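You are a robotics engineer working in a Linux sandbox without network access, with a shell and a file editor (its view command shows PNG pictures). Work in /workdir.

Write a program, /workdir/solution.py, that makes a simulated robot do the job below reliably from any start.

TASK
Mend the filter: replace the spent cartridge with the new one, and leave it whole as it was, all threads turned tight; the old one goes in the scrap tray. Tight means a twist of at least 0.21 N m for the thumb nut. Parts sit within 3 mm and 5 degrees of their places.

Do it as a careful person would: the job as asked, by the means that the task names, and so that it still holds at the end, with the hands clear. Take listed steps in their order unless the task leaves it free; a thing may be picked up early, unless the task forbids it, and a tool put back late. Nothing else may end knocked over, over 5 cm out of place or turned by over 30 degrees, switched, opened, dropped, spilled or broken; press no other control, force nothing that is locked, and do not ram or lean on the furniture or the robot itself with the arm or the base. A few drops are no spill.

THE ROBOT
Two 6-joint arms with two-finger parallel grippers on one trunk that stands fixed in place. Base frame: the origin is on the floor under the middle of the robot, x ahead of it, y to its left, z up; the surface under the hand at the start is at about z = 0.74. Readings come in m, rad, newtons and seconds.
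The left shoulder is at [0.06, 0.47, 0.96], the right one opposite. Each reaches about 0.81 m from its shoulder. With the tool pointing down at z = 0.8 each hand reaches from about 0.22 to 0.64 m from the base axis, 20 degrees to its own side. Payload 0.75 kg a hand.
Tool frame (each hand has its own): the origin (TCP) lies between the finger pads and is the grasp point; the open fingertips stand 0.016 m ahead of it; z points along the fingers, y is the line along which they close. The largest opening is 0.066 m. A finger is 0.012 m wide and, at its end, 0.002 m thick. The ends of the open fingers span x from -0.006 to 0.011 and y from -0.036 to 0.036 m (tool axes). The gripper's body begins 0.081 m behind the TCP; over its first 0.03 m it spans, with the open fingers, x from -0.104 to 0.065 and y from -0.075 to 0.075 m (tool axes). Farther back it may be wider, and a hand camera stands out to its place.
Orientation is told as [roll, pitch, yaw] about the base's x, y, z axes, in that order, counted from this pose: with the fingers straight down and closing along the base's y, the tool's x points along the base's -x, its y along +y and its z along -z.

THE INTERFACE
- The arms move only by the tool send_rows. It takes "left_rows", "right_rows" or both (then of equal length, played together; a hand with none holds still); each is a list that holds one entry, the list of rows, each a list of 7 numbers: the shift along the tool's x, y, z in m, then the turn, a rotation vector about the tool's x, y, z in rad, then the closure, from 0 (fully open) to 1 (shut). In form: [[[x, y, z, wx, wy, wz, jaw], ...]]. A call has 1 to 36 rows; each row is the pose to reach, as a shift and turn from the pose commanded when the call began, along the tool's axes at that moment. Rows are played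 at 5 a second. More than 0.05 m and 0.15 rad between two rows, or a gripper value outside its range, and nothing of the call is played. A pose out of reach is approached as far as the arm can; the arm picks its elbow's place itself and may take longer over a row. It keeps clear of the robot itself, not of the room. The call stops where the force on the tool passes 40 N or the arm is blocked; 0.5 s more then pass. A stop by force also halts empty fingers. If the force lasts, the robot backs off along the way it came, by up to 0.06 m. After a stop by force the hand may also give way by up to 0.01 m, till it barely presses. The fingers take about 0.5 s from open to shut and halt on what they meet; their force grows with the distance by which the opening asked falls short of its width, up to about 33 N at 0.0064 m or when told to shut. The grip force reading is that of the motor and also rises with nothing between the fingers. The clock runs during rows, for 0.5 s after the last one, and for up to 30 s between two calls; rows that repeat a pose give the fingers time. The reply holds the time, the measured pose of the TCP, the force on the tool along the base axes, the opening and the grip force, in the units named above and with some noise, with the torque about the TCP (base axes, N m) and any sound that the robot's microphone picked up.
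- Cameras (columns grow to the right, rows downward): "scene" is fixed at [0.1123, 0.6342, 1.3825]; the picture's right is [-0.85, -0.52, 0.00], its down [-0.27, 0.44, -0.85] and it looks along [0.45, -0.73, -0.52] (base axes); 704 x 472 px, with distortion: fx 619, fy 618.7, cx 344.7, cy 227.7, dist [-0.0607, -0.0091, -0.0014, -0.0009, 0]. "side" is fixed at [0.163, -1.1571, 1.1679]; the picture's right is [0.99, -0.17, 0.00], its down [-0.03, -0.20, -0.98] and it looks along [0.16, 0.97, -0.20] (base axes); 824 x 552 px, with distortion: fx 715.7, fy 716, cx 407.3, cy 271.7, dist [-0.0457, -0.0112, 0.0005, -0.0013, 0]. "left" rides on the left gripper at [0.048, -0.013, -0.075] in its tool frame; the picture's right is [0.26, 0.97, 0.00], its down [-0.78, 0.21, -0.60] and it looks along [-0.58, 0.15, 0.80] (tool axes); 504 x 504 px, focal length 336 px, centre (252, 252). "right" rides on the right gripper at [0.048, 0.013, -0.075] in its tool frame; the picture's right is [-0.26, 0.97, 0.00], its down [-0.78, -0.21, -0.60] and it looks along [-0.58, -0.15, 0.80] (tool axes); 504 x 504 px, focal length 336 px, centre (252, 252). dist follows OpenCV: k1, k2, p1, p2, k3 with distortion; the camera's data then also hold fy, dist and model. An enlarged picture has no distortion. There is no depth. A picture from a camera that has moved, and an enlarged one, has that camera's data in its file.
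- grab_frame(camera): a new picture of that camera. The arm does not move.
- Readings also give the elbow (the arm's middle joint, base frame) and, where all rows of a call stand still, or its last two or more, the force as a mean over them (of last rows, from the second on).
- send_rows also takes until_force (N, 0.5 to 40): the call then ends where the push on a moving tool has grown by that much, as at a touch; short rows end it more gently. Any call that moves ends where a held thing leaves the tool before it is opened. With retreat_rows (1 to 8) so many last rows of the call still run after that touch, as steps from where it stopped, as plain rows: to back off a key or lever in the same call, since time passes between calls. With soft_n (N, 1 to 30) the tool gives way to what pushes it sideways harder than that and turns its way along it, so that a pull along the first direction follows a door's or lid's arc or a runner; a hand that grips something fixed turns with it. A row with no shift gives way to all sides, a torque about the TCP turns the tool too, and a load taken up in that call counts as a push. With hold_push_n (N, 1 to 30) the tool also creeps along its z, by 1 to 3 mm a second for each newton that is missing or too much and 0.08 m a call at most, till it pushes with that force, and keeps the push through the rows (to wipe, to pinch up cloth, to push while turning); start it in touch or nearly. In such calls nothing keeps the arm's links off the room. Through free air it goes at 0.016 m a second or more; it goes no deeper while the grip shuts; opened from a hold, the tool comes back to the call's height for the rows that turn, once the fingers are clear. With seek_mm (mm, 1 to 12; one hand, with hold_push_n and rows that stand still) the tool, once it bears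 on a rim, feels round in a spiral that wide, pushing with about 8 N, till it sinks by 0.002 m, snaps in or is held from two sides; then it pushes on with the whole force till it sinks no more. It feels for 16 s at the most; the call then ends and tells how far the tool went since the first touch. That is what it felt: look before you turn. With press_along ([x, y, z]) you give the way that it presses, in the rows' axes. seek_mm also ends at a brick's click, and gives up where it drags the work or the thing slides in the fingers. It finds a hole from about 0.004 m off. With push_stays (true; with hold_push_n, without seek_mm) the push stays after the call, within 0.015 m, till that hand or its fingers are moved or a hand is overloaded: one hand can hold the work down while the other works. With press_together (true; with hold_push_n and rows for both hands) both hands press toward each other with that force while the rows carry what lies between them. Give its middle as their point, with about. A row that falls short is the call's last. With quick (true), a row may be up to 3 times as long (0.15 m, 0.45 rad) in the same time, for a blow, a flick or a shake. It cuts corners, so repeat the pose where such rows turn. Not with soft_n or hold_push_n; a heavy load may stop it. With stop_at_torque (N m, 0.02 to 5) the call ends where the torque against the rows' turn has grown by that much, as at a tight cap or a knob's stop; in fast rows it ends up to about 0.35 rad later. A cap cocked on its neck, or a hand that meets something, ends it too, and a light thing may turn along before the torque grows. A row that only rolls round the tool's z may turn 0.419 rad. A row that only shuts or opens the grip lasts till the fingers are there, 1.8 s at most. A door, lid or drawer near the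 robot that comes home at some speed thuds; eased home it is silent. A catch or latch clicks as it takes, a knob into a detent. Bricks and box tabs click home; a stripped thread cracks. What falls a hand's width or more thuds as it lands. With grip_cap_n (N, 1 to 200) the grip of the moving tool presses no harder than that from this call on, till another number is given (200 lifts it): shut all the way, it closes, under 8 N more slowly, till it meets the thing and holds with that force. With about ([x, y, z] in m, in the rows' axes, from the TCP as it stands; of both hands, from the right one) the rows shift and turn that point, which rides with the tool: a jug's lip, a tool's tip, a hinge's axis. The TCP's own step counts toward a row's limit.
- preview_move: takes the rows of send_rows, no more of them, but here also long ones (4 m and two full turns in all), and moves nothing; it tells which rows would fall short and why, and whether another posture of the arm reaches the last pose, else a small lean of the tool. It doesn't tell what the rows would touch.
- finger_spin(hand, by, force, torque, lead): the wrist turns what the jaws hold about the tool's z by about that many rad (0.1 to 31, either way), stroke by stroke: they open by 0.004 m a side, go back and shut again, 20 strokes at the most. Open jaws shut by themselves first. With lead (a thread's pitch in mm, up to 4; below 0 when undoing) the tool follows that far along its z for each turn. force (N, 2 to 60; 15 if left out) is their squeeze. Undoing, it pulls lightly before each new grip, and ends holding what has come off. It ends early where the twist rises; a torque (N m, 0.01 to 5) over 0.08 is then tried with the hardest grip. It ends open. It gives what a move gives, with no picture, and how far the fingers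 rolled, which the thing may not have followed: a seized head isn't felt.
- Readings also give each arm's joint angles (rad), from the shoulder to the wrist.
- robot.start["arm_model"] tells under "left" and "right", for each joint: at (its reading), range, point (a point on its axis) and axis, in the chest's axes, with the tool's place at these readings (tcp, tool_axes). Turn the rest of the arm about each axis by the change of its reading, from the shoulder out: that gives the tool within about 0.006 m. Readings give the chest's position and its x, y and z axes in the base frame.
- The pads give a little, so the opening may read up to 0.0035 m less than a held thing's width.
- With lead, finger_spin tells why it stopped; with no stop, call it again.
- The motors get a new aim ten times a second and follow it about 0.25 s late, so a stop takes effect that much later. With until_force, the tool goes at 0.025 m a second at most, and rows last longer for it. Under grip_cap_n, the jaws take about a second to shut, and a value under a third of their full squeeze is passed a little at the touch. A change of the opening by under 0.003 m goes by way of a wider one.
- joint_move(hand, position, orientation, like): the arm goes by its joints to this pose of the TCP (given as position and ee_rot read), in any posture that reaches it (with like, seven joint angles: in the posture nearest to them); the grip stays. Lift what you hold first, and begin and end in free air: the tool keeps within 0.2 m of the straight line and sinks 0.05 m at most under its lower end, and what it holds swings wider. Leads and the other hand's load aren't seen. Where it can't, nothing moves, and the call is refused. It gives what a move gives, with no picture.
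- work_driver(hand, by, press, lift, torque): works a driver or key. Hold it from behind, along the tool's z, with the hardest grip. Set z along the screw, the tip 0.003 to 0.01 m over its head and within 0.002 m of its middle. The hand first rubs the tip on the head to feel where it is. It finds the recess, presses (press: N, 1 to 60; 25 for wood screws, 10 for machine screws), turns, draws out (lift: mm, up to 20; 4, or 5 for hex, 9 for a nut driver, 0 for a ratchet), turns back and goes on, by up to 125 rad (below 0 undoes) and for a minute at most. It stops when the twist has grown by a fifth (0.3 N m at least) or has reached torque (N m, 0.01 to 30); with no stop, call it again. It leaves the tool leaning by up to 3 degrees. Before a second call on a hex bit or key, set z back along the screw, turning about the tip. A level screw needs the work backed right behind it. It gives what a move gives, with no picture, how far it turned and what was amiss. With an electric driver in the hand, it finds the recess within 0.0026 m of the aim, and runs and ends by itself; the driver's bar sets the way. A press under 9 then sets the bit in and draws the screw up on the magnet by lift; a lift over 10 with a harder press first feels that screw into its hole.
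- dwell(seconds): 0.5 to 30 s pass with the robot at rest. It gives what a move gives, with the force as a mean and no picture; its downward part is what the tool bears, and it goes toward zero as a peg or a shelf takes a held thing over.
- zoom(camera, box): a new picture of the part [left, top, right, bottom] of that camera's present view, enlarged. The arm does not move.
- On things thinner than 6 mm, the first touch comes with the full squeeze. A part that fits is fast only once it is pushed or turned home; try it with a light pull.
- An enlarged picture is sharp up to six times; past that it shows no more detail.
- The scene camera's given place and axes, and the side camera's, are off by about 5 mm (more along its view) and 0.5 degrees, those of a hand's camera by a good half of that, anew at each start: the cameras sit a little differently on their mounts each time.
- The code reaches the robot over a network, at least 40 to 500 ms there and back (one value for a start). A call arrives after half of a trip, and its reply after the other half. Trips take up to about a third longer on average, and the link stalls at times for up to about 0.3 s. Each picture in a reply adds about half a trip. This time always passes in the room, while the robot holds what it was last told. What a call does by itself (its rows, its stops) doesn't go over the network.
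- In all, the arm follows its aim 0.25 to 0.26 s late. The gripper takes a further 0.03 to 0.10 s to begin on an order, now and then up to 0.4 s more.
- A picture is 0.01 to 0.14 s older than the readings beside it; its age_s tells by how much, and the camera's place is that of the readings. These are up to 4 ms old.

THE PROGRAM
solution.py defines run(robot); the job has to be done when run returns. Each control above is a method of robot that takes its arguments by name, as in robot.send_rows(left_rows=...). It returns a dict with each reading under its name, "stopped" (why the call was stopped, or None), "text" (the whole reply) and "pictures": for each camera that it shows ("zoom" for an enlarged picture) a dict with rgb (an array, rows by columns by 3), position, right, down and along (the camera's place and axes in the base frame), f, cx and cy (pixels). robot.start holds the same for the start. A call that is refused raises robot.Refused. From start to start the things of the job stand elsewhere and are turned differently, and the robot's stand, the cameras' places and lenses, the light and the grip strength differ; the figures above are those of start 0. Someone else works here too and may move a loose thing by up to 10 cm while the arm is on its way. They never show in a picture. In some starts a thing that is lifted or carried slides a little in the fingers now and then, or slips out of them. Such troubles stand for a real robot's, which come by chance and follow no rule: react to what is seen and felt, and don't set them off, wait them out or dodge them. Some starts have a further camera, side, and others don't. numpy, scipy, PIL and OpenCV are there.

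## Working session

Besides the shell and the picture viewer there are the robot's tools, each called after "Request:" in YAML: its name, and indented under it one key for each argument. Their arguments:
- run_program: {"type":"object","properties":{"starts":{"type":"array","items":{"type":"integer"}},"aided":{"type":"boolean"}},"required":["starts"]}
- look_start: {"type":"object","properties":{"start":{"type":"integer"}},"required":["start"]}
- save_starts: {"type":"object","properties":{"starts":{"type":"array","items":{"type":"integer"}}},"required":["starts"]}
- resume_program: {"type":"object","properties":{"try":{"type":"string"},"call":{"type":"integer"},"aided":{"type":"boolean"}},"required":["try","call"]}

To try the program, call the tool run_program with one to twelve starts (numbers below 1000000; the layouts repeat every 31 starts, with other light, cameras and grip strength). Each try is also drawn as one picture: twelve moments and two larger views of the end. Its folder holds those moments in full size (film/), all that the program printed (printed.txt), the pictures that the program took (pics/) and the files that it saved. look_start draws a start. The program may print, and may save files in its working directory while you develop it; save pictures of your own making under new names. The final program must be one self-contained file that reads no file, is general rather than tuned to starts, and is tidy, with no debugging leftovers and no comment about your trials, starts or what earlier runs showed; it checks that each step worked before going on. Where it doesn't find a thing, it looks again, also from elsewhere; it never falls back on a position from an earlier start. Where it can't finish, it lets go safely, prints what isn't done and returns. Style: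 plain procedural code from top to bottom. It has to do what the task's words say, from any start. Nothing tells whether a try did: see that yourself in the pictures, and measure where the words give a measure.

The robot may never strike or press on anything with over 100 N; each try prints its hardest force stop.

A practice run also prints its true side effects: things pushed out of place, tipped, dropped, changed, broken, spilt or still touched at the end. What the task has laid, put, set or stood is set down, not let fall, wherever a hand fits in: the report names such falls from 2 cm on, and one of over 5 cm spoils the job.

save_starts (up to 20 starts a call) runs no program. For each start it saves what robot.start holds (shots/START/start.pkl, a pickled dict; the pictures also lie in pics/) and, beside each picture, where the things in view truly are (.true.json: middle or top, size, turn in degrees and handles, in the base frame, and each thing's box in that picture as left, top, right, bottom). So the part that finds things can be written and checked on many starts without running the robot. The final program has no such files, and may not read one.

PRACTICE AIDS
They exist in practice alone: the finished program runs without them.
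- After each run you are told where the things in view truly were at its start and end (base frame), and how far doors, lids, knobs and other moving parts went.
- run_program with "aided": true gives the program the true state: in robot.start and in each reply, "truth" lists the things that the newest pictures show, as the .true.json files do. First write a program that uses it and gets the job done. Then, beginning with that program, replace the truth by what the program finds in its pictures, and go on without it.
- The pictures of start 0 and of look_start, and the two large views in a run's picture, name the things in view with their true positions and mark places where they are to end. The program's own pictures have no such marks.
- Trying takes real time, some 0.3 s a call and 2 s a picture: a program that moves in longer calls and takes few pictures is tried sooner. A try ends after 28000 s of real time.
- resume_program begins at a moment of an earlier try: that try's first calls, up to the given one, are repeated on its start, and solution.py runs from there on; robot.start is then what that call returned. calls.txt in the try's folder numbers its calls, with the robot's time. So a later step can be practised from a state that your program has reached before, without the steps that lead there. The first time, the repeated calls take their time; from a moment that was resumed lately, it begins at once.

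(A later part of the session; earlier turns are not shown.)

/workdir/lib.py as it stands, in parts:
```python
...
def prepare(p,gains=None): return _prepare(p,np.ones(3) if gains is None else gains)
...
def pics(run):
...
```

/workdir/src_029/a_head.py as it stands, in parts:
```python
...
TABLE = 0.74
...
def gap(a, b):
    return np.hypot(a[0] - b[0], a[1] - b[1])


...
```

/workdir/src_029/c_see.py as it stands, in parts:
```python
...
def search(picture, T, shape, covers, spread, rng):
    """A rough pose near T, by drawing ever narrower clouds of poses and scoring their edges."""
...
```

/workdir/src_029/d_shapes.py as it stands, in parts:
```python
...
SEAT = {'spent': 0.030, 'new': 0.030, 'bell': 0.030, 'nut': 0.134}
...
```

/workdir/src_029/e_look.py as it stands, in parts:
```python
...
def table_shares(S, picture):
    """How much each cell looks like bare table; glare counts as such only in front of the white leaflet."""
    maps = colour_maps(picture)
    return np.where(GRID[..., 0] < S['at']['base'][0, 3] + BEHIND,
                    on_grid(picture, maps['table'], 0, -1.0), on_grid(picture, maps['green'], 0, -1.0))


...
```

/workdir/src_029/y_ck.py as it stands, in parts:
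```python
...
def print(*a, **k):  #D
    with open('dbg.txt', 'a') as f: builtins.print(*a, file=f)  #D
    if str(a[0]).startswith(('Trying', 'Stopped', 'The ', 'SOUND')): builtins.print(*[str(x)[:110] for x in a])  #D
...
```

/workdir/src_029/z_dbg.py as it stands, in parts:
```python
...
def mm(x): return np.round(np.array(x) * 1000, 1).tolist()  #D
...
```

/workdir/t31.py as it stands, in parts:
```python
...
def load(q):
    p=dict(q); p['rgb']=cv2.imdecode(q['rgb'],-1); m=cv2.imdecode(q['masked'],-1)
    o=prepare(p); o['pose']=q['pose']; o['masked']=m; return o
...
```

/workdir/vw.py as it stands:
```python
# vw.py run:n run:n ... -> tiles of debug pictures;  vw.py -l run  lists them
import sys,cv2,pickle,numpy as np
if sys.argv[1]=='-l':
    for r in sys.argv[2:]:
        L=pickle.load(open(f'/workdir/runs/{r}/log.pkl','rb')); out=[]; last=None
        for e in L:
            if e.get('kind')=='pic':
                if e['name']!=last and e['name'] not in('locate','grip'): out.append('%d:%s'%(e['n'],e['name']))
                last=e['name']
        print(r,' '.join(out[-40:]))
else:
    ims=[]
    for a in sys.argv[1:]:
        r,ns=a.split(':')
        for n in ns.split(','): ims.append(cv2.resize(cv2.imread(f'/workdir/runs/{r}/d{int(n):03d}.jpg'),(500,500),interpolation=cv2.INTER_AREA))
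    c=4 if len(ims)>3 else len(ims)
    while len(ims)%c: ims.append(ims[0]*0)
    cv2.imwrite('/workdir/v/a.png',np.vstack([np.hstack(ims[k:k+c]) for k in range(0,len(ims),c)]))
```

View /workdir/v/a.png

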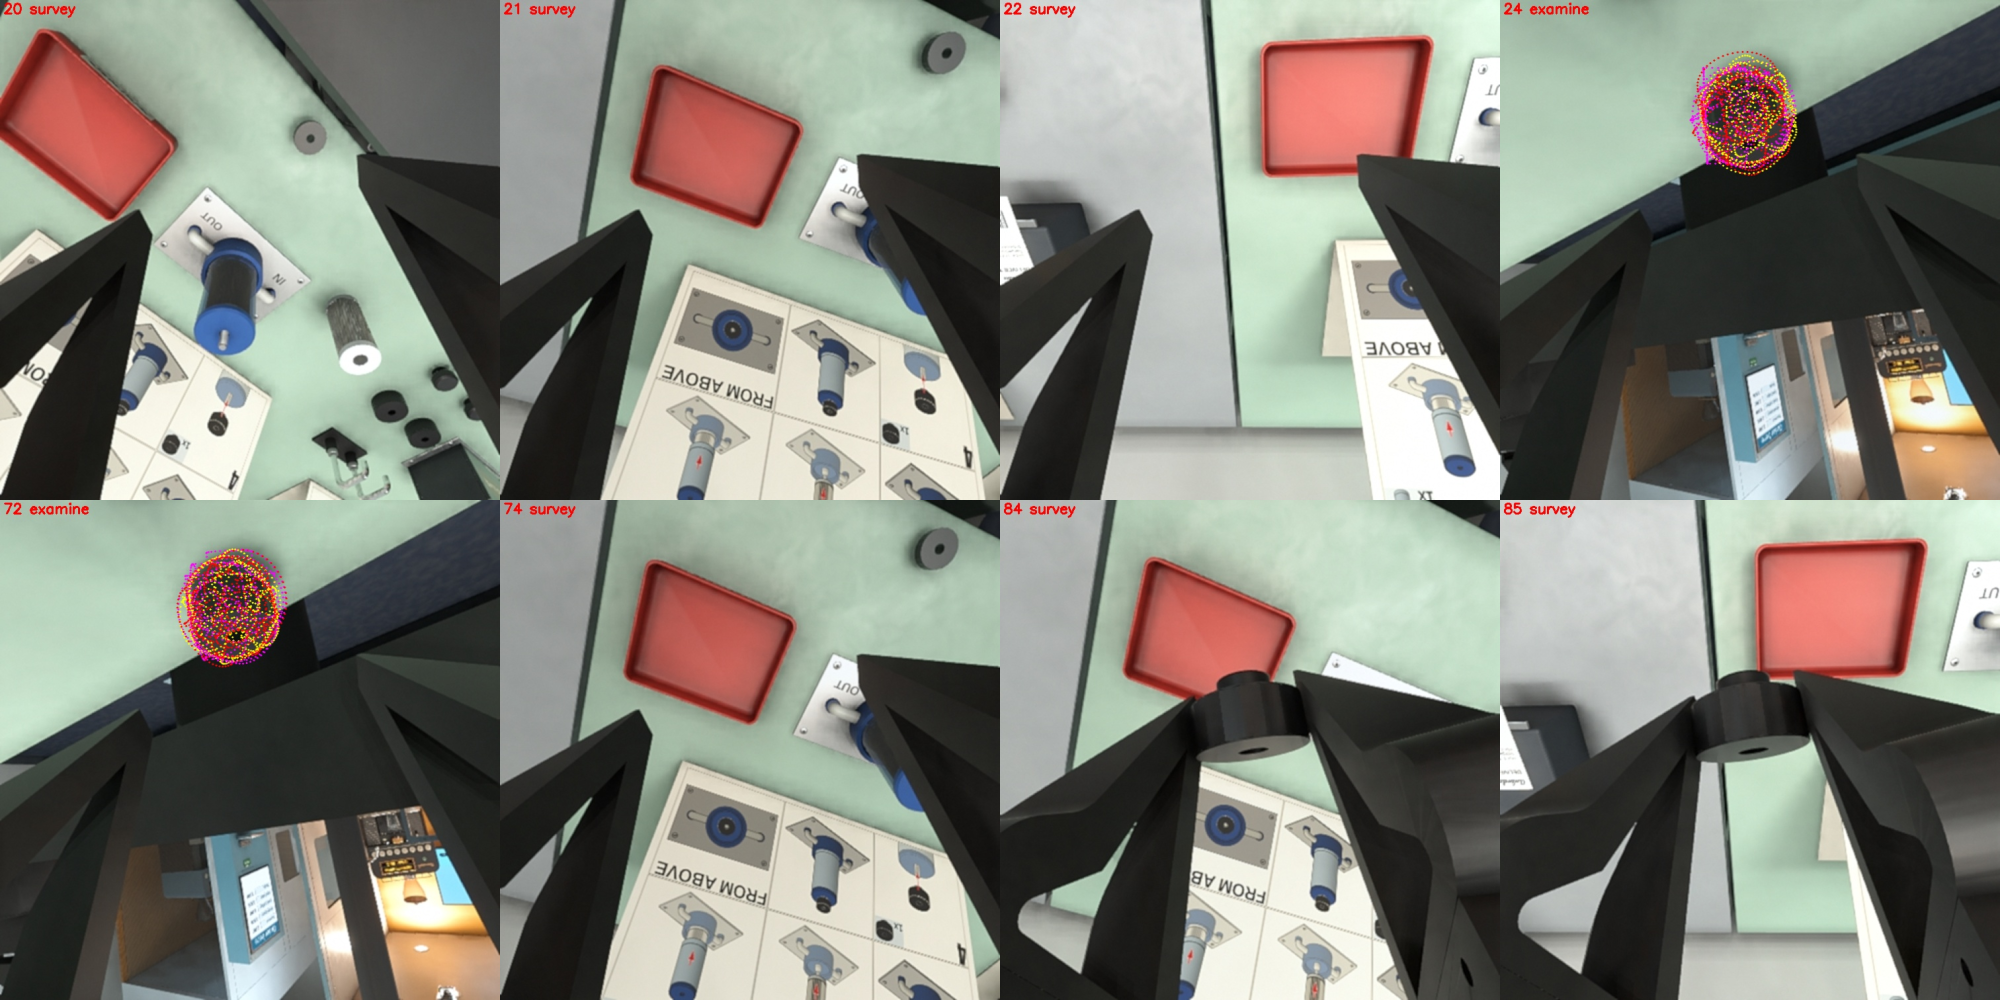

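```bash
cd /workdir && python3 vw.py 030_start204:21,24 030_start215:28,30,32 030_start216:96,108,115 && grep -v -e swing -e 'candidate' -e 'see new' runs/030_start216/dbg.txt | awk '/mark step4/{f=1} f' | grep -e past -e Trying -e 'grip bell' -e TRUE -e seated| head -60 | cut -c1-150; grep -e 'seated new' -e 'seat new' -A1 runs/030_start216/dbg.txt | cut -c1-150; grep truth runs/030_start215/dbg.txt | cut -c1-300
```

```text
grip bell left cost 0.28 tilt 0.23 roll -0.00 lean 0.00 [-129.5, 61.8, 53.9]
      TRUE bell [-123.0, 66.0, 52.0] yaw -93.0 tilt 0 mine-true [-6.6, -4.4, 2.0] t 421.3
  grip bell [0.5, -0.4, 0.5, -1.5, -2.5] match 0.62 166 w 0.0571 tilt 0.23
      TRUE bell [-125.0, 67.0, 219.0] yaw -94.0 tilt 0 mine-true [-6.1, -4.5, 2.1] t 425.3
Trying again: forced drop of bell
grip bell left cost 0.28 tilt 0.23 roll -0.00 lean 0.00 [-119.2, 77.0, 52.0]
      TRUE bell [-125.0, 67.0, 52.0] yaw -94.0 tilt 0 mine-true [-6.7, -4.8, 2.0] t 465.4
  grip bell [-0.0, -0.3, 0.3, 1.1, -0.9] match 0.60 167 w 0.0569 tilt 0.23
      TRUE bell [-128.0, 67.0, 221.0] yaw -95.0 tilt 0 mine-true [-6.0, -4.7, 1.5] t 469.4
  grip bell [0.5, -0.0, -0.3, -0.4, -0.0] match 0.60 168 w 0.0569 tilt 0.23
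      TRUE bell [6.0, 6.0, 220.0] yaw -90.0 tilt 0 mine-true [-5.3, -3.8, 2.7] t 473.3
  grip bell [-0.5, 0.0, 0.7, 0.3, 0.6] match 0.60 167 w 0.0569 tilt 0.23
      TRUE bell [5.0, 5.0, 177.0] yaw -90.0 tilt 0 mine-true [-6.0, -3.8, 2.6] t 476.4
  past bell 0.124 [4.0, -4.6, 124.2] [ 4.4  -3.8  10.   -0.09  0.19  0.03]
      TRUE bell [7.0, 1.0, 175.0] yaw -90.0 tilt 3 mine-true [-3.9, -4.2, 1.1] t 481.4
  grip bell [-4.2, -3.2, 1.0, -41.5, 59.1] match 0.58 166 w 0.0572 tilt 0.29
      TRUE bell [4.0, 5.0, 182.0] yaw -90.0 tilt 4 mine-true [-5.4, -3.9, 2.0] t 483.2
  past bell 0.124 [2.6, -5.8, 125.1] [ 3.1  -3.5  10.   -0.13  0.23 -0.02]
      TRUE bell [5.0, 0.0, 176.0] yaw -90.0 tilt 2 mine-true [-3.4, -4.6, 1.1] t 491.8
  grip bell [-5.0, -1.6, 1.0, -19.0, 54.9] match 0.59 167 w 0.0572 tilt 0.35
      TRUE bell [4.0, 6.0, 181.0] yaw -90.0 tilt 4 mine-true [-6.1, -4.0, 2.3] t 493.6
  past bell 0.124 [4.3, -6.9, 126.3] [ 2.9  -3.6   8.4  -0.24  0.18  0.  ]
      TRUE bell [8.0, 0.0, 176.0] yaw -89.0 tilt 2 mine-true [-4.8, -5.5, 2.3] t 502.3
  grip bell [-4.2, 0.2, 0.9, -0.5, 58.2] match 0.58 172 w 0.0572 tilt 0.40
      TRUE bell [5.0, 8.0, 181.0] yaw -90.0 tilt 4 mine-true [-5.7, -4.2, 3.1] t 504.1
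  past bell 0.124 [2.0, -4.1, 128.3] [-2.9   1.4   6.9  -0.05  0.11 -0.02]
      TRUE bell [6.0, 3.0, 177.0] yaw -89.0 tilt 3 mine-true [-5.1, -5.7, 3.3] t 507.6
  grip bell [-4.9, 0.7, 0.4, 10.1, 69.5] match 0.58 175 w 0.0571 tilt 0.47
      TRUE bell [3.0, 9.0, 180.0] yaw -89.0 tilt 5 mine-true [-5.5, -5.1, 3.4] t 509.4
  past bell 0.124 [2.3, -4.6, 128.4] [ 0.2   0.3   9.4  -0.08  0.26 -0.05]
      TRUE bell [6.0, 4.0, 177.0] yaw -88.0 tilt 3 mine-true [-4.7, -7.0, 3.4] t 512.6
  grip bell [-7.0, 0.6, -0.1, 8.4, 78.7] match 0.60 165 w 0.0571 tilt 0.55
      TRUE bell [2.0, 6.0, 178.0] yaw -89.0 tilt 5 mine-true [-6.7, -5.0, 3.0] t 514.4
  past bell 0.124 [1.2, -7.6, 127.7] [ 0.4   0.2   7.9  -0.01  0.18 -0.01]
      TRUE bell [6.0, 0.0, 177.0] yaw -88.0 tilt 3 mine-true [-5.8, -6.1, 2.7] t 517.7
  grip bell [-5.9, 0.7, 0.6, 7.3, 75.2] match 0.60 187 w 0.0574 tilt 0.63
      TRUE bell [6.0, 5.0, 180.0] yaw -88.0 tilt 5 mine-true [-7.4, -4.4, 3.4] t 519.5
  past bell 0.124 [4.0, -7.5, 127.8] [ 1.8  -2.    7.8   0.03  0.31 -0.01]
      TRUE bell [9.0, 0.0, 177.0] yaw -87.0 tilt 3 mine-true [-6.2, -5.9, 2.8] t 522.8
  grip bell [-5.5, 0.6, -0.0, 6.8, 73.2] match 0.55 189 w 0.0574 tilt 0.70
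      TRUE bell [9.0, 7.0, 181.0] yaw -87.0 tilt 5 mine-true [-7.6, -4.9, 2.7] t 524.6
  past bell 0.124 [8.5, -6.7, 128.0] [ 3.4  -1.4   8.3  -0.24  0.1   0.02]
      TRUE bell [14.0, 2.0, 177.0] yaw -86.0 tilt 4 mine-true [-6.5, -7.0, 3.0] t 528.0
  grip bell [-7.2, 0.4, 0.7, 5.1, 97.2] match 0.54 197 w 0.0574 tilt 0.80
      TRUE bell [9.0, 9.0, 180.0] yaw -87.0 tilt 6 mine-true [-7.3, -5.0, 2.5] t 529.8
  past bell 0.124 [5.9, -5.3, 127.7] [-0.3  -0.4   7.4  -0.15  0.1  -0.02]
      TRUE bell [13.0, 4.0, 177.0] yaw -86.0 tilt 2 mine-true [-7.7, -7.1, 2.6] t 535.8
  grip bell [-4.1, -0.1, 0.3, 2.3, 54.0] match 0.69 144 w 0.0570 tilt 0.85
      TRUE bell [7.0, 10.0, 179.0] yaw -87.0 tilt 4 mine-true [-7.8, -5.8, 3.0] t 538.3
  past bell 0.124 [4.0, -4.2, 127.8] [ 1.6  -1.2   8.1  -0.06  0.34 -0.01]
      TRUE bell [11.0, 6.0, 177.0] yaw -86.0 tilt 3 mine-true [-7.5, -8.0, 2.8] t 543.2
  grip bell [-5.1, 0.4, 0.3, 1.7, 69.8] match 0.76 131 w 0.0570 tilt 0.92
      TRUE bell [4.0, 8.0, 180.0] yaw -88.0 tilt 5 mine-true [-8.1, -5.8, 3.2] t 545.2
  past bell 0.124 [1.4, -3.9, 127.2] [ 0.6   0.4   6.5  -0.23  0.13  0.03]
      TRUE bell [8.0, 4.0, 177.0] yaw -87.0 tilt 1 mine-true [-6.8, -5.7, 2.2] t 551.1
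  grip bell [-3.0, -0.2, 0.3, -0.5, 40.2] match 0.77 135 w 0.0570 tilt 0.96
      TRUE bell [2.0, 6.0, 180.0] yaw -88.0 tilt 3 mine-true [-7.8, -6.3, 2.3] t 553.2
  past bell 0.124 [-0.2, -8.0, 127.4] [-0.6  -1.3   7.   -0.35  0.01  0.  ]
      TRUE bell [7.0, 1.0, 177.0] yaw -87.0 tilt 2 mine-true [-7.3, -6.5, 2.3] t 557.0
  grip bell [-4.4, 0.3, 0.2, 2.5, 55.4] match 0.68 133 w 0.0571 tilt 1.02
  seat new [-0.3, -6.2, 33.1] [-3.3   1.6   8.5  -0.04  0.05 -0.04]
  see new [-1.1, 0.9, -0.5, -3.2, -3.5] match 0.64 274 lean 0.00 low 0.032
--
  seated new [-4.1, -3.1, 32.5]
== mark step4 call 223 t 408.6
   truth [('new cartridge', [0.521, 0.143, 0.787], 0), ('filter bell', [0.402, -0.044, 0.894], 41), ('thumb nut', [0.315, 0.008, 0.75], 0), ('spent cartridge', [0.435, -0.029, 0.818], 3), ('scrap tray', [0.423, -0.245, 0.754], 0)]
```

View /workdir/v/a.png

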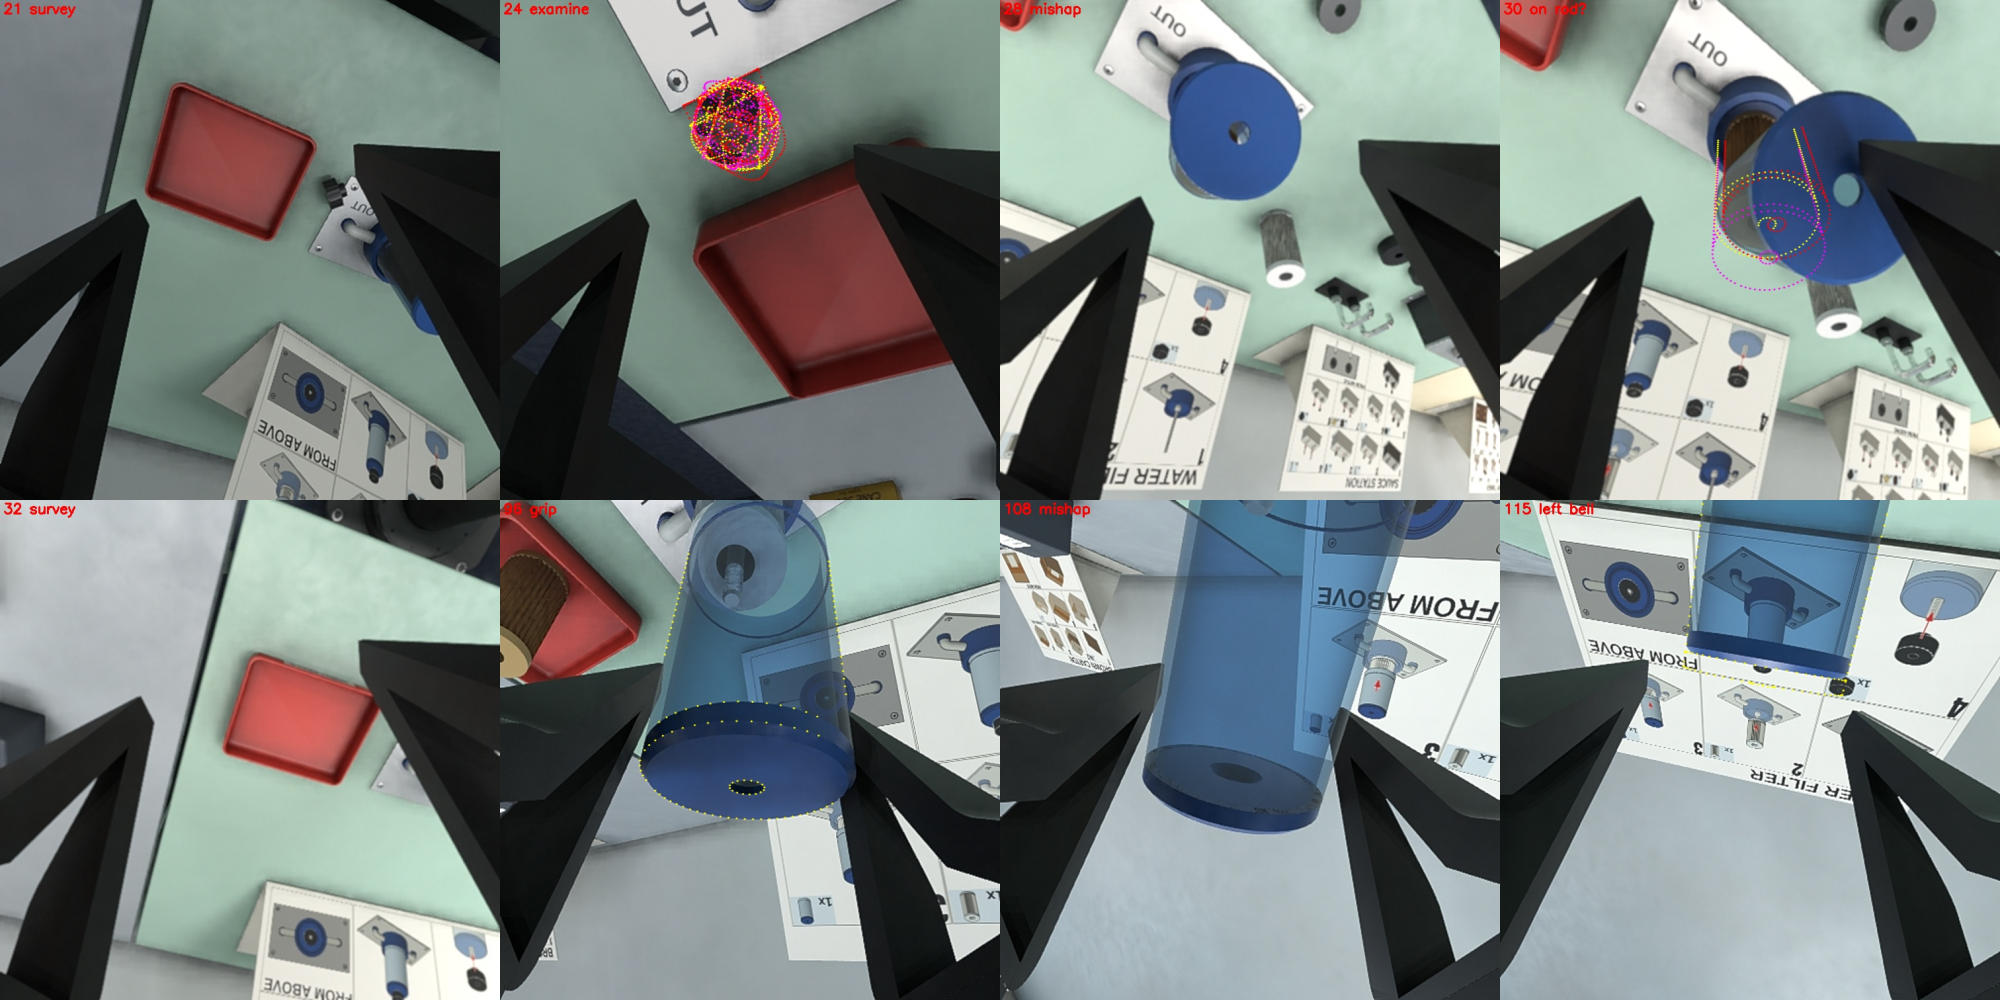

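```bash
cd /workdir && cat > t42.py <<'E'
import glob,re,sys,numpy as np
for d in sorted(sum([glob.glob('runs/%s_*'%p) for p in sys.argv[1:]],[])):
    L=open(d+'/dbg.txt').read().splitlines(); out={}
    for i,l in enumerate(L[:-1]):
        m=re.match(r'  past (\w+) ([\d.]+)',l)
        if m:
            k=m.group(1)+m.group(2)[2:]
            t=re.search(r'mine-true (\[.*?\])',L[i-1]); 
            out.setdefault(k,[]).append(eval(t.group(1)) if t else [np.nan]*3)
    print(d[5:],' '.join('%s:%d(%.0f,%.0f)'%(k,len(v),v[0][0],v[0][1]) for k,v in out.items()))
E
python3 t42.py 023 024 029 030; grep -e 'hand left fix' -e filter -e '^\[' -e Trying -e mount runs/030_start216/dbg.txt | grep -v truth | cut -c1-120 | head -40
```

```text
023_start1 new151:1(-2,2) new04:1(-2,2) bell124:1(-2,-1) bell054:2(-2,-1) bell038:1(-1,-2) nut151:2(-1,-0)
023_start18 new151:1(-1,-1) new04:1(-2,-0) bell124:1(-2,-1) bell054:1(-2,0) bell038:1(-2,-0) nut151:1(-2,1)
023_start19 new151:1(-1,-2) new04:1(-2,-1) bell124:1(-2,-1) bell054:2(-2,-0) bell038:1(-2,-0) nut151:1(-1,1)
023_start2 new151:1(-0,2) new04:1(-0,2) bell124:1(-0,2) bell054:1(-0,1) bell038:1(-1,2) nut151:1(-0,2)
023_start21 new151:1(-1,1) new04:1(-1,1) bell124:1(-1,2) bell054:1(-1,1) bell038:1(-1,0) nut151:1(-1,-1)
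023_start23 new151:1(-2,0) new04:1(-2,0) bell124:1(-0,-4) bell054:1(0,-3) bell038:1(0,-3) nut151:1(1,-1)
023_start27 new151:1(-2,2) new04:1(-2,1) bell124:1(-2,1) bell054:1(-2,1) bell038:1(-2,1) nut151:1(-1,1)
023_start36 new151:1(-0,3) new04:1(0,1) bell124:1(-1,3) bell054:1(-0,2) bell038:1(-0,2) nut151:1(1,2)
023_start4 new151:1(-0,1) new04:1(-0,1) bell124:1(-0,1) bell054:1(-1,1) bell038:1(-1,1) nut151:1(1,1)
023_start47 new151:1(-2,1) new04:1(-2,0) bell124:1(-2,1) bell054:2(-2,-0) bell038:1(-2,1) nut151:5(-1,-0)
023_start55 new151:1(-0,4) new04:1(-0,3) bell124:1(-0,-2) bell054:1(-1,-1) bell038:1(-1,-1) nut151:1(-1,0)
023_start57 new151:1(-1,0) new04:1(-0,2) bell124:1(-0,1) bell054:1(1,2) bell038:1(-0,1) nut151:1(-0,1)
024_start47 new151:1(-2,0) new04:1(-2,0) bell124:1(-2,1) bell054:1(-2,0) bell038:1(-2,0) nut151:1(-1,-1)
024_start60 new151:1(-1,3) new04:1(-1,2) bell124:1(-1,-1) bell054:1(-1,-1) bell038:1(-0,-1) nut151:1(-0,-1)
024_start61 new151:1(-1,1) new04:1(-1,1) bell124:1(-1,1) bell054:1(-1,2) bell038:1(-1,1) nut151:1(-1,-0)
024_start62 new151:1(-2,0) new04:1(-2,2) bell124:1(-1,1) bell054:1(-1,1) bell038:1(-1,2) nut151:1(-0,-1)
024_start63 new151:1(-2,1) new04:1(-0,2) bell124:1(-1,-2) bell054:1(-0,-2) bell038:1(-0,-2) nut151:2(-0,-1)
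024_start64 new151:1(-1,2) new04:1(-0,0) bell124:1(-1,2) bell054:1(-1,2) bell038:1(-1,1) nut151:1(-0,1)
024_start65 new151:1(-1,0) new04:1(-2,2) bell124:1(-2,0) bell054:1(-1,0) bell038:1(-1,1) nut151:1(-1,-1)
024_start66 new151:1(-1,1) new04:1(-2,1) bell124:1(-1,1) bell054:1(-2,0) bell038:1(-1,1) nut151:1(-1,0)
024_start67 new151:1(-0,3) new04:1(0,1) bell124:1(0,3) bell054:1(1,2) bell038:1(0,2) nut151:1(0,1)
024_start68 new151:1(-1,2) new04:1(-1,1) bell124:1(-1,1) bell054:1(-1,1) bell038:1(-1,1) nut151:2(-0,1)
024_start69 new151:1(-1,1) new04:1(-1,1) bell124:1(-2,1) bell054:1(-1,1) bell038:1(-1,2) nut151:1(-1,1)
024_start70 new151:1(-1,1) new04:1(-2,-0) bell124:1(-2,0) bell054:1(-2,0) bell038:1(-2,-0) nut151:1(-2,-0)
029_start201 new151:1(-2,-0) new04:1(-2,1) bell124:1(-2,0) bell054:2(-2,0) bell038:1(-2,-0) nut151:5(-2,-1)
029_start212 new151:1(-1,1) new04:1(-1,1)
029_start213 new151:1(-2,1) new04:1(-3,1) bell124:1(-3,1) bell054:1(-2,-0) bell038:1(-2,0) nut151:2(-2,0)
029_start214 new151:1(-0,3) new04:1(-0,2) bell124:1(1,3) bell054:2(0,3) bell038:1(1,3) nut151:2(1,2)
029_start224 new151:1(-1,1) new04:1(-1,1) bell124:1(-1,1) bell054:1(-2,0) bell038:2(-1,1) nut151:1(-1,-0)
029_start230 new151:1(-1,2) new04:1(-1,0) bell124:1(-0,2) bell054:1(-1,1) bell038:1(-1,1) nut151:1(-1,1)
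029_start235 new151:1(-1,-2) new04:1(-2,-0) bell124:1(-1,-2) bell054:1(-1,-1) bell038:1(-1,-1) nut151:1(-2,0)
029_start236 new151:1(-2,-2) new04:1(-2,-1) bell124:1(-2,-1) bell054:1(-1,-1) bell038:1(-1,0) nut151:1(-1,0)
029_start266 new151:1(-1,-1) new04:1(-2,-1) bell124:1(-1,-0) bell054:1(-1,-0) bell038:1(-2,0) nut151:1(-1,1)
029_start274 new151:1(-1,1) new04:1(-1,1) bell124:1(-0,0) bell054:1(-0,0) bell038:1(-1,0) nut151:1(0,0)
029_start277 new151:1(-2,3) new04:1(-2,2) bell124:1(-2,-1) bell054:1(-0,-2) bell038:1(-0,-2) nut151:1(-2,-1)
029_start62 new151:1(-1,0) new04:1(-1,2) bell124:1(-1,0) bell054:2(-1,1) bell038:1(-0,2) nut151:1(-1,-0)
030_start202 new151:1(-0,3) new04:1(0,2) bell124:1(nan,nan) bell054:1(0,2) bell038:1(0,3) nut151:4(2,2)
030_start203 new151:1(-0,2) new04:1(-1,2) bell124:1(-0,2) bell054:1(-1,2) bell038:1(-0,2) nut151:1(-0,2)
030_start204 
030_start205 
030_start206 new151:1(-2,-0) new04:1(-1,-1) bell124:1(-2,-1) bell054:1(-2,-0) bell038:1(-2,-0) nut151:1(-1,-1)
030_start207 
030_start208 new151:1(-1,2) new04:1(-0,2) bell124:1(-1,2) bell054:1(-0,2) bell038:1(-0,2) nut151:3(0,1)
030_start209 new151:1(-1,3) new04:1(0,3) bell124:1(-0,-1) bell054:1(-1,-1) bell038:1(-1,-1) nut151:1(-0,0)
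030_start210 
030_start211 new151:1(-1,1) new04:1(-2,1) bell124:1(-2,2) bell054:2(-2,0) bell038:1(-2,0) nut151:5(-1,-0)
030_start215 
030_start216 new151:1(-5,-4) new04:1(-5,-4) bell124:62(-6,-4) bell054:1(-6,-4) bell038:1(-6,-4) nut151:6(-3,-2)
mount left [-4.7, 1.2, 4.7, 1.7, 0.1, -2.3] 0.82
mount right [-3.3, 0.1, 4.7, 1.1, 0.0, -1.5] 0.89
filter [511.5, 77.3, 740.4] 0.61 439
mount right [-3.4, -0.2, 4.3, 1.6, -0.0, -2.3] 0.84
[-1.0, 1.0, 0.5, -1.1, 10.9, -109.8, 35.1, 5.5, 0.4]
  hand left fix [22.6, 6.8, 2.1, 17.6, 19.5, 1.4] match 0.57 425
mount left [-4.9, 1.6, 4.3, 1.1, 0.2, -1.4] 0.86
  hand left fix [0.4, 0.2, 0.4, 1.0, -0.1, -0.9] match 0.58 425
[-5.3, -1.8, -1.2, -1.1, 29.9, -4.6, 25.4, 1.1, 1.4]
  hand left fix [4.7, 4.7, -0.2, -3.2, -3.8, 1.8] match 0.54 412
  hand left fix [0.7, -0.8, -0.6, -1.2, 2.9, -1.5] match 0.54 391
Trying drops [('bell', 'carry', 1), ('bell', 'carry', 2), ('new', 'lift', 1)]
  hand left fix [-4.1, -3.5, 1.0, 8.3, -7.9, -1.9] match 0.56 431
Trying again: forced drop of bell
  hand left fix [-0.1, -0.4, 0.5, 1.6, 0.1, 2.1] match 0.56 230
  hand left fix [0.1, 0.3, 0.8, 0.0, 2.1, 2.2] match 0.60 428
  hand left fix [-0.0, -0.2, 0.1, -1.0, -1.3, -0.9] match 0.64 388
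Trying again: forced drop of new
  hand left fix [0.3, 0.5, -0.2, -2.7, 1.1, -0.8] match 0.63 387
  hand left fix [-0.5, -0.4, -0.2, 1.7, -1.2, 0.3] match 0.64 383
  hand left fix [-0.7, -0.5, -0.3, 4.1, -4.3, 1.0] match 0.59 413
Trying again: forced drop of bell
  hand left fix [0.0, 0.0, 0.0, 0.0, 0.0, 0.0] match 0.65 66
  hand left fix [-2.3, -2.6, 0.4, -1.6, 2.1, -4.0] match 0.62 212
  hand left fix [2.1, 2.8, -0.4, 2.2, -2.3, 4.8] match 0.60 409
Trying again: the filter bell does not go on
  hand left fix [-0.1, 0.1, -0.3, -1.9, -2.5, -0.2] match 0.61 414
Trying again: the filter bell does not go on
  hand left fix [0.4, 0.6, 0.2, -3.8, 1.9, -0.4] match 0.62 413
Trying again: the filter bell does not go on
  hand left fix [0.7, 0.1, 0.3, 1.2, 3.2, -0.6] match 0.62 413
Trying again: the filter bell does not go on
  hand left fix [-0.8, -0.6, -0.2, 1.6, -2.2, -0.6] match 0.61 417
  hand left fix [1.7, 1.6, -0.7, -11.9, 6.1, -5.3] match 0.58 412
STOP ['chest position: [-0.0, -0.0, 0.9602]', 'chest axes: [[1.0, 0.0, 0.0], [0.0, 1.0, 0.0], [0.0, 0.0, 1.0]]', 'stoppe
```

```bash
cd /workdir && export OPENBLAS_NUM_THREADS=1 && cat > t43.py <<'E'
from lib import *
import re
for d in sorted(sum([glob.glob('runs/%s_*'%p) for p in sys.argv[1:]],[])):
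    L=[l for l in open(d+'/dbg.txt') if l.startswith('mount')]
    e=next(e for e in pickle.load(open(d+'/log.pkl','rb')) if e.get('kind')=='pic'); p=e['pic']
    print(d[5:],'f %.0f'%p['f'],p['cx'],p.get('dist'),mm(p['on tool'][:3,3]),[ (l.split()[1][0],eval(re.search(r'\[.*\]',l).group(0))[:3],l.split()[-1]) for l in L[2:]])
E
python3 t43.py 029 030 | cut -c1-200; python3 vw.py 030_start216:1,2,7,87,89,90,91,62
```

```text
029_start201 f 336 252.0 None [46.2, 12.1, -74.2] [('r', [2.5, 0.1, -0.6], '0.84'), ('l', [0.5, -0.8, -2.6], '0.84')]
029_start212 f 336 252.0 None [51.2, 15.5, -75.5] [('r', [-3.2, -2.3, 1.0], '0.87'), ('l', [-1.6, 0.3, 4.6], '0.83')]
029_start213 f 336 252.0 None [46.3, 14.7, -70.1] [('r', [2.0, -2.0, -5.0], '0.87'), ('l', [-1.6, -1.8, 5.8], '0.77')]
029_start214 f 336 252.0 None [47.6, 15.3, -75.5] [('r', [0.5, -3.6, 0.1], '0.87'), ('l', [4.1, -2.0, -4.3], '0.85')]
029_start224 f 336 252.0 None [50.3, 11.9, -73.5] [('r', [-1.7, 0.2, -1.6], '0.89'), ('l', [3.1, -0.9, -4.3], '0.84')]
029_start230 f 336 252.0 None [47.4, 13.1, -73.4] [('r', [0.9, -1.1, -1.4], '0.81'), ('l', [-1.0, -1.0, -3.3], '0.84')]
029_start235 f 336 252.0 None [50.7, -12.0, -73.5] [('l', [-2.2, -1.1, -2.2], '0.85'), ('r', [-2.0, -0.6, -0.8], '0.89')]
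029_start236 f 336 252.0 None [46.1, -14.7, -74.5] [('l', [1.4, 1.9, -1.5], '0.86'), ('r', [1.8, 0.8, -0.2], '0.86')]
029_start266 f 336 252.0 None [46.8, -13.0, -75.5] [('l', [1.0, 0.3, 0.0], '0.89'), ('r', [0.1, -0.0, 0.8], '0.88')]
029_start274 f 336 252.0 None [47.0, 12.6, -77.5] [('r', [1.2, -0.2, 2.1], '0.87'), ('l', [2.4, 0.8, -2.8], '0.87')]
029_start277 f 336 252.0 None [48.1, -12.9, -70.9] [('l', [-0.2, 0.2, -3.5], '0.82'), ('r', [0.9, 0.7, -0.6], '0.88')]
029_start62 f 336 252.0 None [48.3, 12.3, -73.7] [('r', [-0.2, 0.1, -0.7], '0.84'), ('l', [-0.4, -0.6, -1.2], '0.85')]
030_start202 f 336 252.0 None [47.4, 13.3, -72.3] [('r', [0.8, -0.8, -2.5], '0.88'), ('l', [-0.8, 0.5, -3.6], '0.84')]
030_start203 f 336 252.0 None [48.0, 10.9, -78.2] [('r', [-0.2, 2.1, 3.5], '0.85'), ('l', [1.1, -3.2, -0.4], '0.85')]
030_start204 f 336 252.0 None [49.4, -16.4, -75.5] [('l', [-0.8, 4.0, -0.2], '0.85'), ('r', [1.8, -0.7, 0.8], '0.88')]
030_start205 f 336 252.0 None [48.1, -13.6, -76.3] [('l', [0.2, -0.0, 1.4], '0.84'), ('r', [-1.1, -0.5, -1.1], '0.85')]
030_start206 f 336 252.0 None [51.1, 15.1, -78.9] [('r', [-2.8, -2.1, 3.5], '0.83'), ('l', [-3.2, -3.2, 1.5], '0.87')]
030_start207 f 336 252.0 None [49.3, 10.0, -73.6] [('r', [-0.2, 1.3, -1.9], '0.82'), ('l', [-0.4, -0.2, 5.4], '0.85')]
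030_start208 f 336 252.0 None [49.2, 16.7, -80.4] [('r', [0.8, -4.4, 12.5], '0.84'), ('l', [-1.1, -0.1, 2.3], '0.88')]
030_start209 f 336 252.0 None [48.8, -12.3, -67.9] [('l', [-0.5, -0.9, -7.2], '0.83'), ('r', [-3.0, -1.0, 3.1], '0.82')]
030_start210 f 336 252.0 None [47.5, -12.1, -80.2] [('l', [0.5, 0.6, 3.7], '0.84'), ('r', [0.9, -1.2, 5.8], '0.87')]
030_start211 f 336 252.0 None [44.7, 11.1, -69.6] [('r', [3.2, 1.1, -5.3], '0.81'), ('l', [-5.2, 3.2, 3.1], '0.84')]
030_start215 f 336 252.0 None [48.1, -11.2, -73.5] [('l', [-0.1, -1.6, -1.6], '0.85'), ('r', [2.3, 1.0, 1.8], '0.86')]
030_start216 f 336 252.0 None [51.8, 12.4, -78.9] [('r', [-3.4, -0.2, 4.3], '0.84'), ('l', [-4.9, 1.6, 4.3], '0.86')]
```

View /workdir/v/a.png

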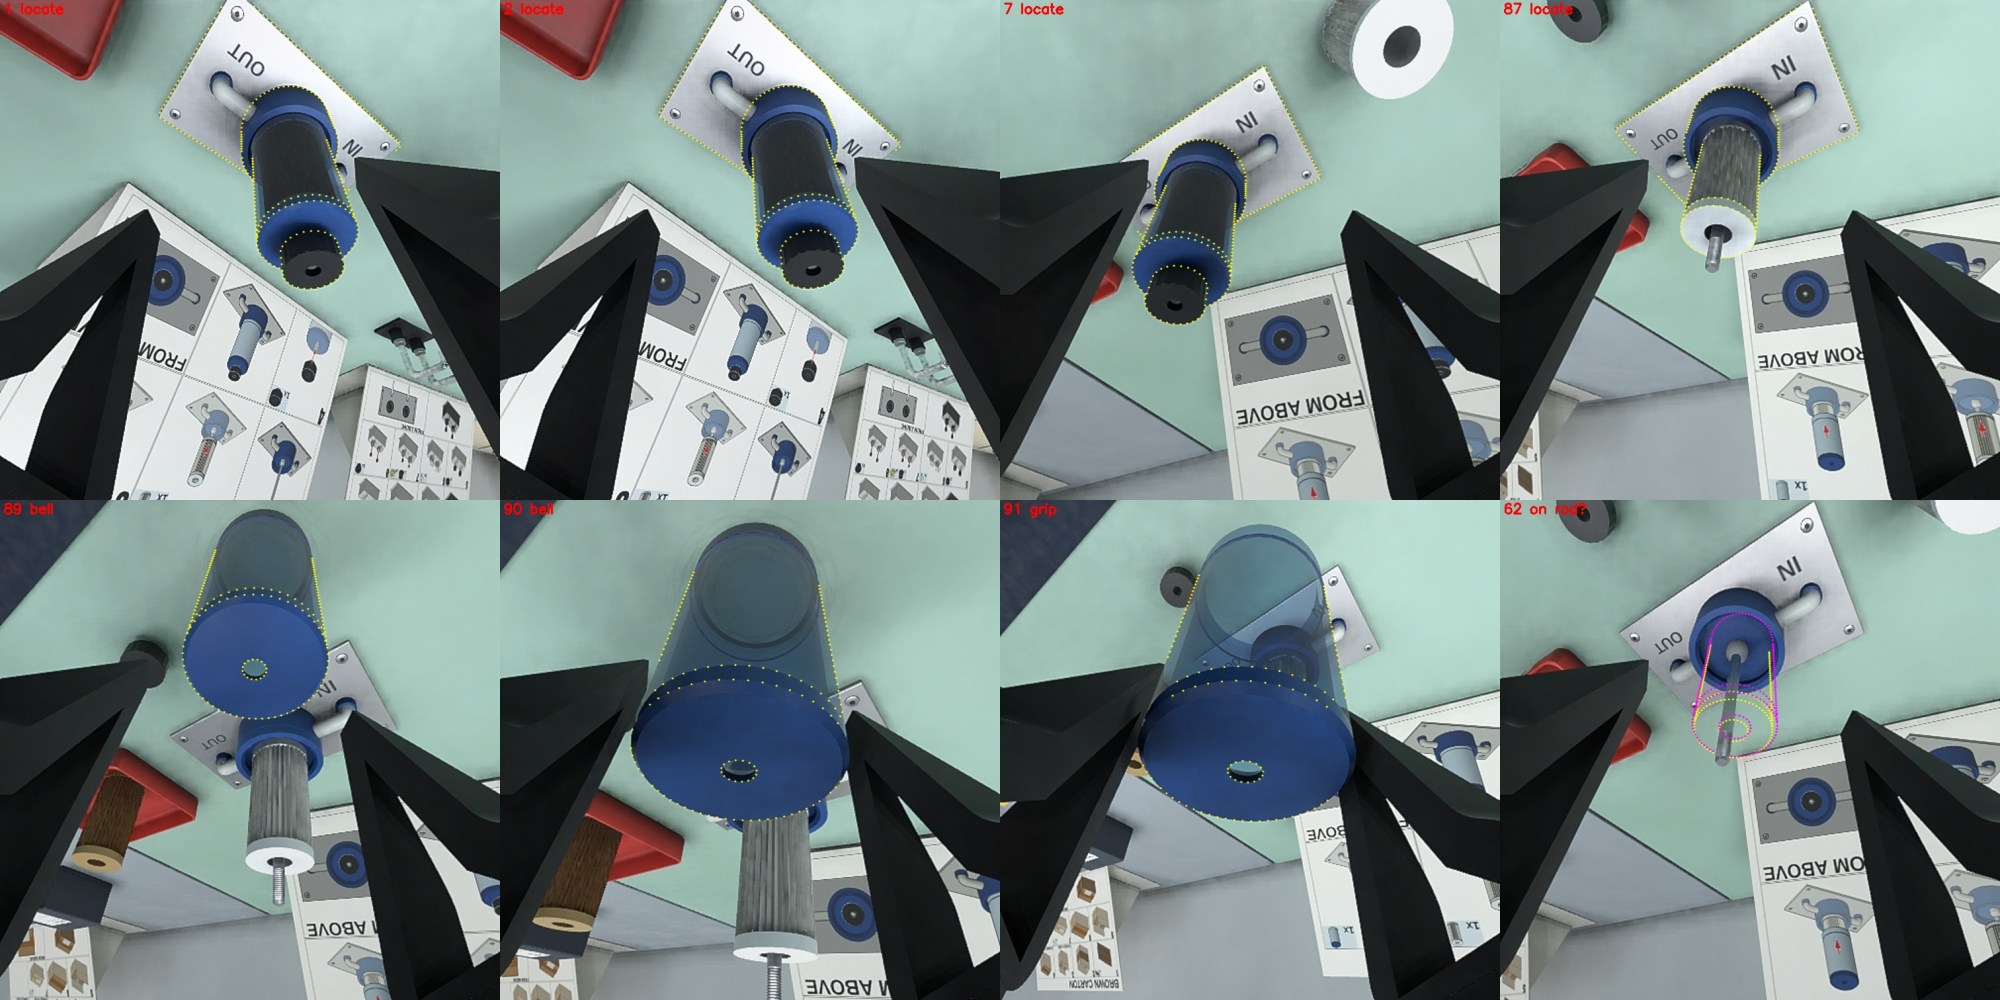

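```bash
cd /workdir && export OPENBLAS_NUM_THREADS=1 && cat >> lib.py <<'E'
def state(run, upto=10**6):
    S,_=pickle.load(open(f'/workdir/runs/{run}/ck_step0.pkl','rb')); P=pics(run); group=[]
    for n in sorted(P):
        if n>upto: break
        if P[n]['name']=='survey':
            q=prepare(P[n],S['gains']['right' if P[n]['on tool'][1,3]>0 else 'left']); q['pose']=P[n]['pose']; q['masked']=P[n]['masked']; group.append(q)
        if group and (n+1 not in P or P[n+1]['name']!='survey' or n==upto):
            sh=np.max([table_shares(S,p) for p in group],0); S['clear']=np.where(sh<0,S['clear'],sh>0.5); S['bare']=S['bare']|S['clear']; group=[]
        S['at']={k:v.copy() for k,v in P[n]['things'].items()}
    S['mounted']={k:v[2,3]-TABLE for k,v in S['at'].items() if k in SEAT and gap(v[:3,3],S['at']['base'][:3,3])<1e-6}
    return S,P
E
grep -v -e swing -e candidate -e 'see new' runs/030_start204/dbg.txt | tail -8 | cut -c1-250; echo; grep -v -e swing -e candidate -e 'see new' runs/030_start208/dbg.txt | awk '/mark step5/{f=1} f' | grep -e Trying -e '^grip' -e STOP -e spot -e truth -e posture| cut -c1-300 | head -40
```

```text
  posture []
  posture [(43, 1.57, 0.61), (16, 0.6, 0.47), (10, 0.63, 0.38), (9, 0.56, 0.38)]
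grip nut right cost 0.67 tilt 0.00 roll -2.53 lean 0.00 [-26.3, -108.6, 10.5]
  hand right fix [0.9, -0.4, -0.3, 3.8, 5.4, -3.7] match 0.58 386
  posture [(49, 1.58, 0.56), (44, 1.56, 0.64)]
      TRUE nut [-30.0, -100.0, 15.0] yaw -135.0 tilt 90 mine-true [1.7, -3.3, 0.5] t 165.6
grip nut right cost 111.46 tilt 1.88 roll 1.56 lean 1.58 [-28.3, -103.3, 15.5]
Stopped: no hand can get at the thumb nut. Not done: take the thumb nut off, take the bell off, put the spent cartridge in the scrap tray, fit the new cartridge, put the bell on, screw the thumb nut tight.

grip nut left cost 0.05 tilt 0.00 roll -0.00 lean 0.00 [-1.6, 157.2, 11.3]
Trying again: the thumb nut is not where it was
   truth [('new cartridge', [0.483, 0.07, 0.817], 0), ('filter bell', [0.483, 0.069, 0.822], 0), ('thumb nut', [0.487, 0.211, 0.753], 43), ('spent cartridge', [0.488, -0.148, 0.791], 0), ('scrap tray', [0.473, -0.145, 0.754], 0)]
  posture [(64, 0.76, 0.65), (63, 0.76, 0.64), (30, 1.44, 0.46), (28, 1.4, 0.47)]
  posture [(48, 1.62, 0.54), (13, 0.74, 0.39), (11, 0.88, 0.39)]
grip nut left cost 0.07 tilt 0.00 roll -0.00 lean 0.00 [1.3, 139.9, 10.5]
  posture [(53, 0.76, 0.59), (53, 0.76, 0.59)]
grip nut left cost 1.96 tilt 0.16 roll 1.00 lean 0.76 [5.3, 142.9, 13.9]
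grip nut left cost 1.96 tilt 0.16 roll 1.00 lean 0.76 [5.3, 142.9, 13.9]
spot nut [-3.7, 159.9, 0.0] margins [15.0, 198.8, 273.6, 18.7, 89.9, 308.2, 316.9] trouble 0.35
Trying again: forced drop of nut
   truth [('new cartridge', [0.483, 0.07, 0.817], 0), ('filter bell', [0.483, 0.069, 0.822], 0), ('thumb nut', [0.389, 0.17, 0.755], 62), ('spent cartridge', [0.488, -0.148, 0.791], 0), ('scrap tray', [0.473, -0.145, 0.754], 0)]
  posture [(57, 1.59, 0.63), (54, 1.59, 0.62), (42, 0.56, 0.59), (37, 0.55, 0.56)]
  posture [(58, 1.58, 0.63), (34, 0.55, 0.53), (26, 0.49, 0.5), (11, 0.52, 0.4)]
  posture [(58, 1.62, 0.62), (18, 0.73, 0.41), (17, 1.69, 0.4), (15, 0.75, 0.41)]
  posture []
grip nut left cost 0.04 tilt 0.00 roll -0.00 lean 0.00 [-108.7, 102.4, 10.5]
  posture [(63, 1.58, 0.63)]
grip nut left cost 4.52 tilt 1.58 roll -2.44 lean 1.58 [-101.6, 106.1, 15.3]
grip nut left cost 4.52 tilt 1.58 roll -2.44 lean 1.58 [-101.6, 106.1, 15.3]
spot nut [-3.7, 179.9, 0.0] margins [30.8, 189.5, 301.4, 18.7, 109.9, 328.2, 336.8] trouble 0.00
grip nut left cost 2.57 tilt 0.95 roll -0.00 lean 1.55 [-4.4, 179.8, 15.7]
  posture [(43, 1.56, 0.53), (35, 1.6, 0.49), (15, 1.55, 0.39), (13, 1.55, 0.39)]
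grip nut left cost 2.64 tilt 0.96 roll -0.00 lean 1.56 [-3.8, 179.3, 14.0]
grip nut left cost 2.64 tilt 0.96 roll -0.00 lean 1.56 [-3.8, 179.3, 14.0]
STOP ["left joints allow a turn about the tool's z of: [2.967, -2.967]", 'chest position: [0.0001, 0.0001, 0.9601]', 'chest axes: [[1.0, 0.0, 0.0], [0.0, 1.0, 0.0], [0.0, 0.0, 1.0]]'] 712.6
Trying again: a pose was out of reach
   truth [('new cartridge', [0.483, 0.07, 0.817], 0), ('filter bell', [0.483, 0.069, 0.822], 0), ('thumb nut', [0.478, 0.248, 0.755], 90), ('spent cartridge', [0.488, -0.148, 0.791], 0), ('scrap tray', [0.473, -0.145, 0.754], 0)]
grip nut left cost 2.65 tilt 0.96 roll -0.01 lean 1.56 [-3.8, 179.4, 13.6]
grip nut left cost 2.65 tilt 0.96 roll -0.01 lean 1.56 [-3.8, 179.4, 13.6]
STOP ["left joints allow a turn about the tool's z of: [2.967, -2.967]", 'chest position: [0.0001, 0.0001, 0.9601]', 'chest axes: [[1.0, 0.0, 0.0], [0.0, 1.0, 0.0], [0.0, 0.0, 1.0]]'] 740.0
Trying again: a pose was out of reach
   truth [('new cartridge', [0.483, 0.07, 0.817], 0), ('filter bell', [0.483, 0.069, 0.822], 0), ('thumb nut', [0.478, 0.248, 0.755], 90), ('spent cartridge', [0.488, -0.148, 0.791], 0), ('scrap tray', [0.473, -0.145, 0.754], 0)]
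grip nut left cost 2.70 tilt 0.96 roll -0.01 lean 1.56 [-3.4, 179.1, 13.7]
grip nut left cost 2.70 tilt 0.96 roll -0.01 lean 1.56 [-3.4, 179.1, 13.7]
STOP ["left joints allow a turn about the tool's z of: [2.967, -2.967]", 'chest position: [0.0001, 0.0001, 0.9601]', 'chest axes: [[1.0, 0.0, 0.0], [0.0, 1.0, 0.0], [0.0, 0.0, 1.0]]'] 766.6
Trying again: a pose was out of reach
   truth [('new cartridge', [0.483, 0.07, 0.817], 0), ('filter bell', [0.483, 0.069, 0.822], 0), ('thumb nut', [0.478, 0.248, 0.755], 90), ('spent cartridge', [0.488, -0.148, 0.791], 0), ('scrap tray', [0.473, -0.145, 0.754], 0)]
grip nut left cost 2.67 tilt 0.96 roll -0.01 lean 1.56 [-3.4, 179.2, 13.6]
grip nut left cost 2.67 tilt 0.96 roll -0.01 lean 1.56 [-3.4, 179.2, 13.6]
```

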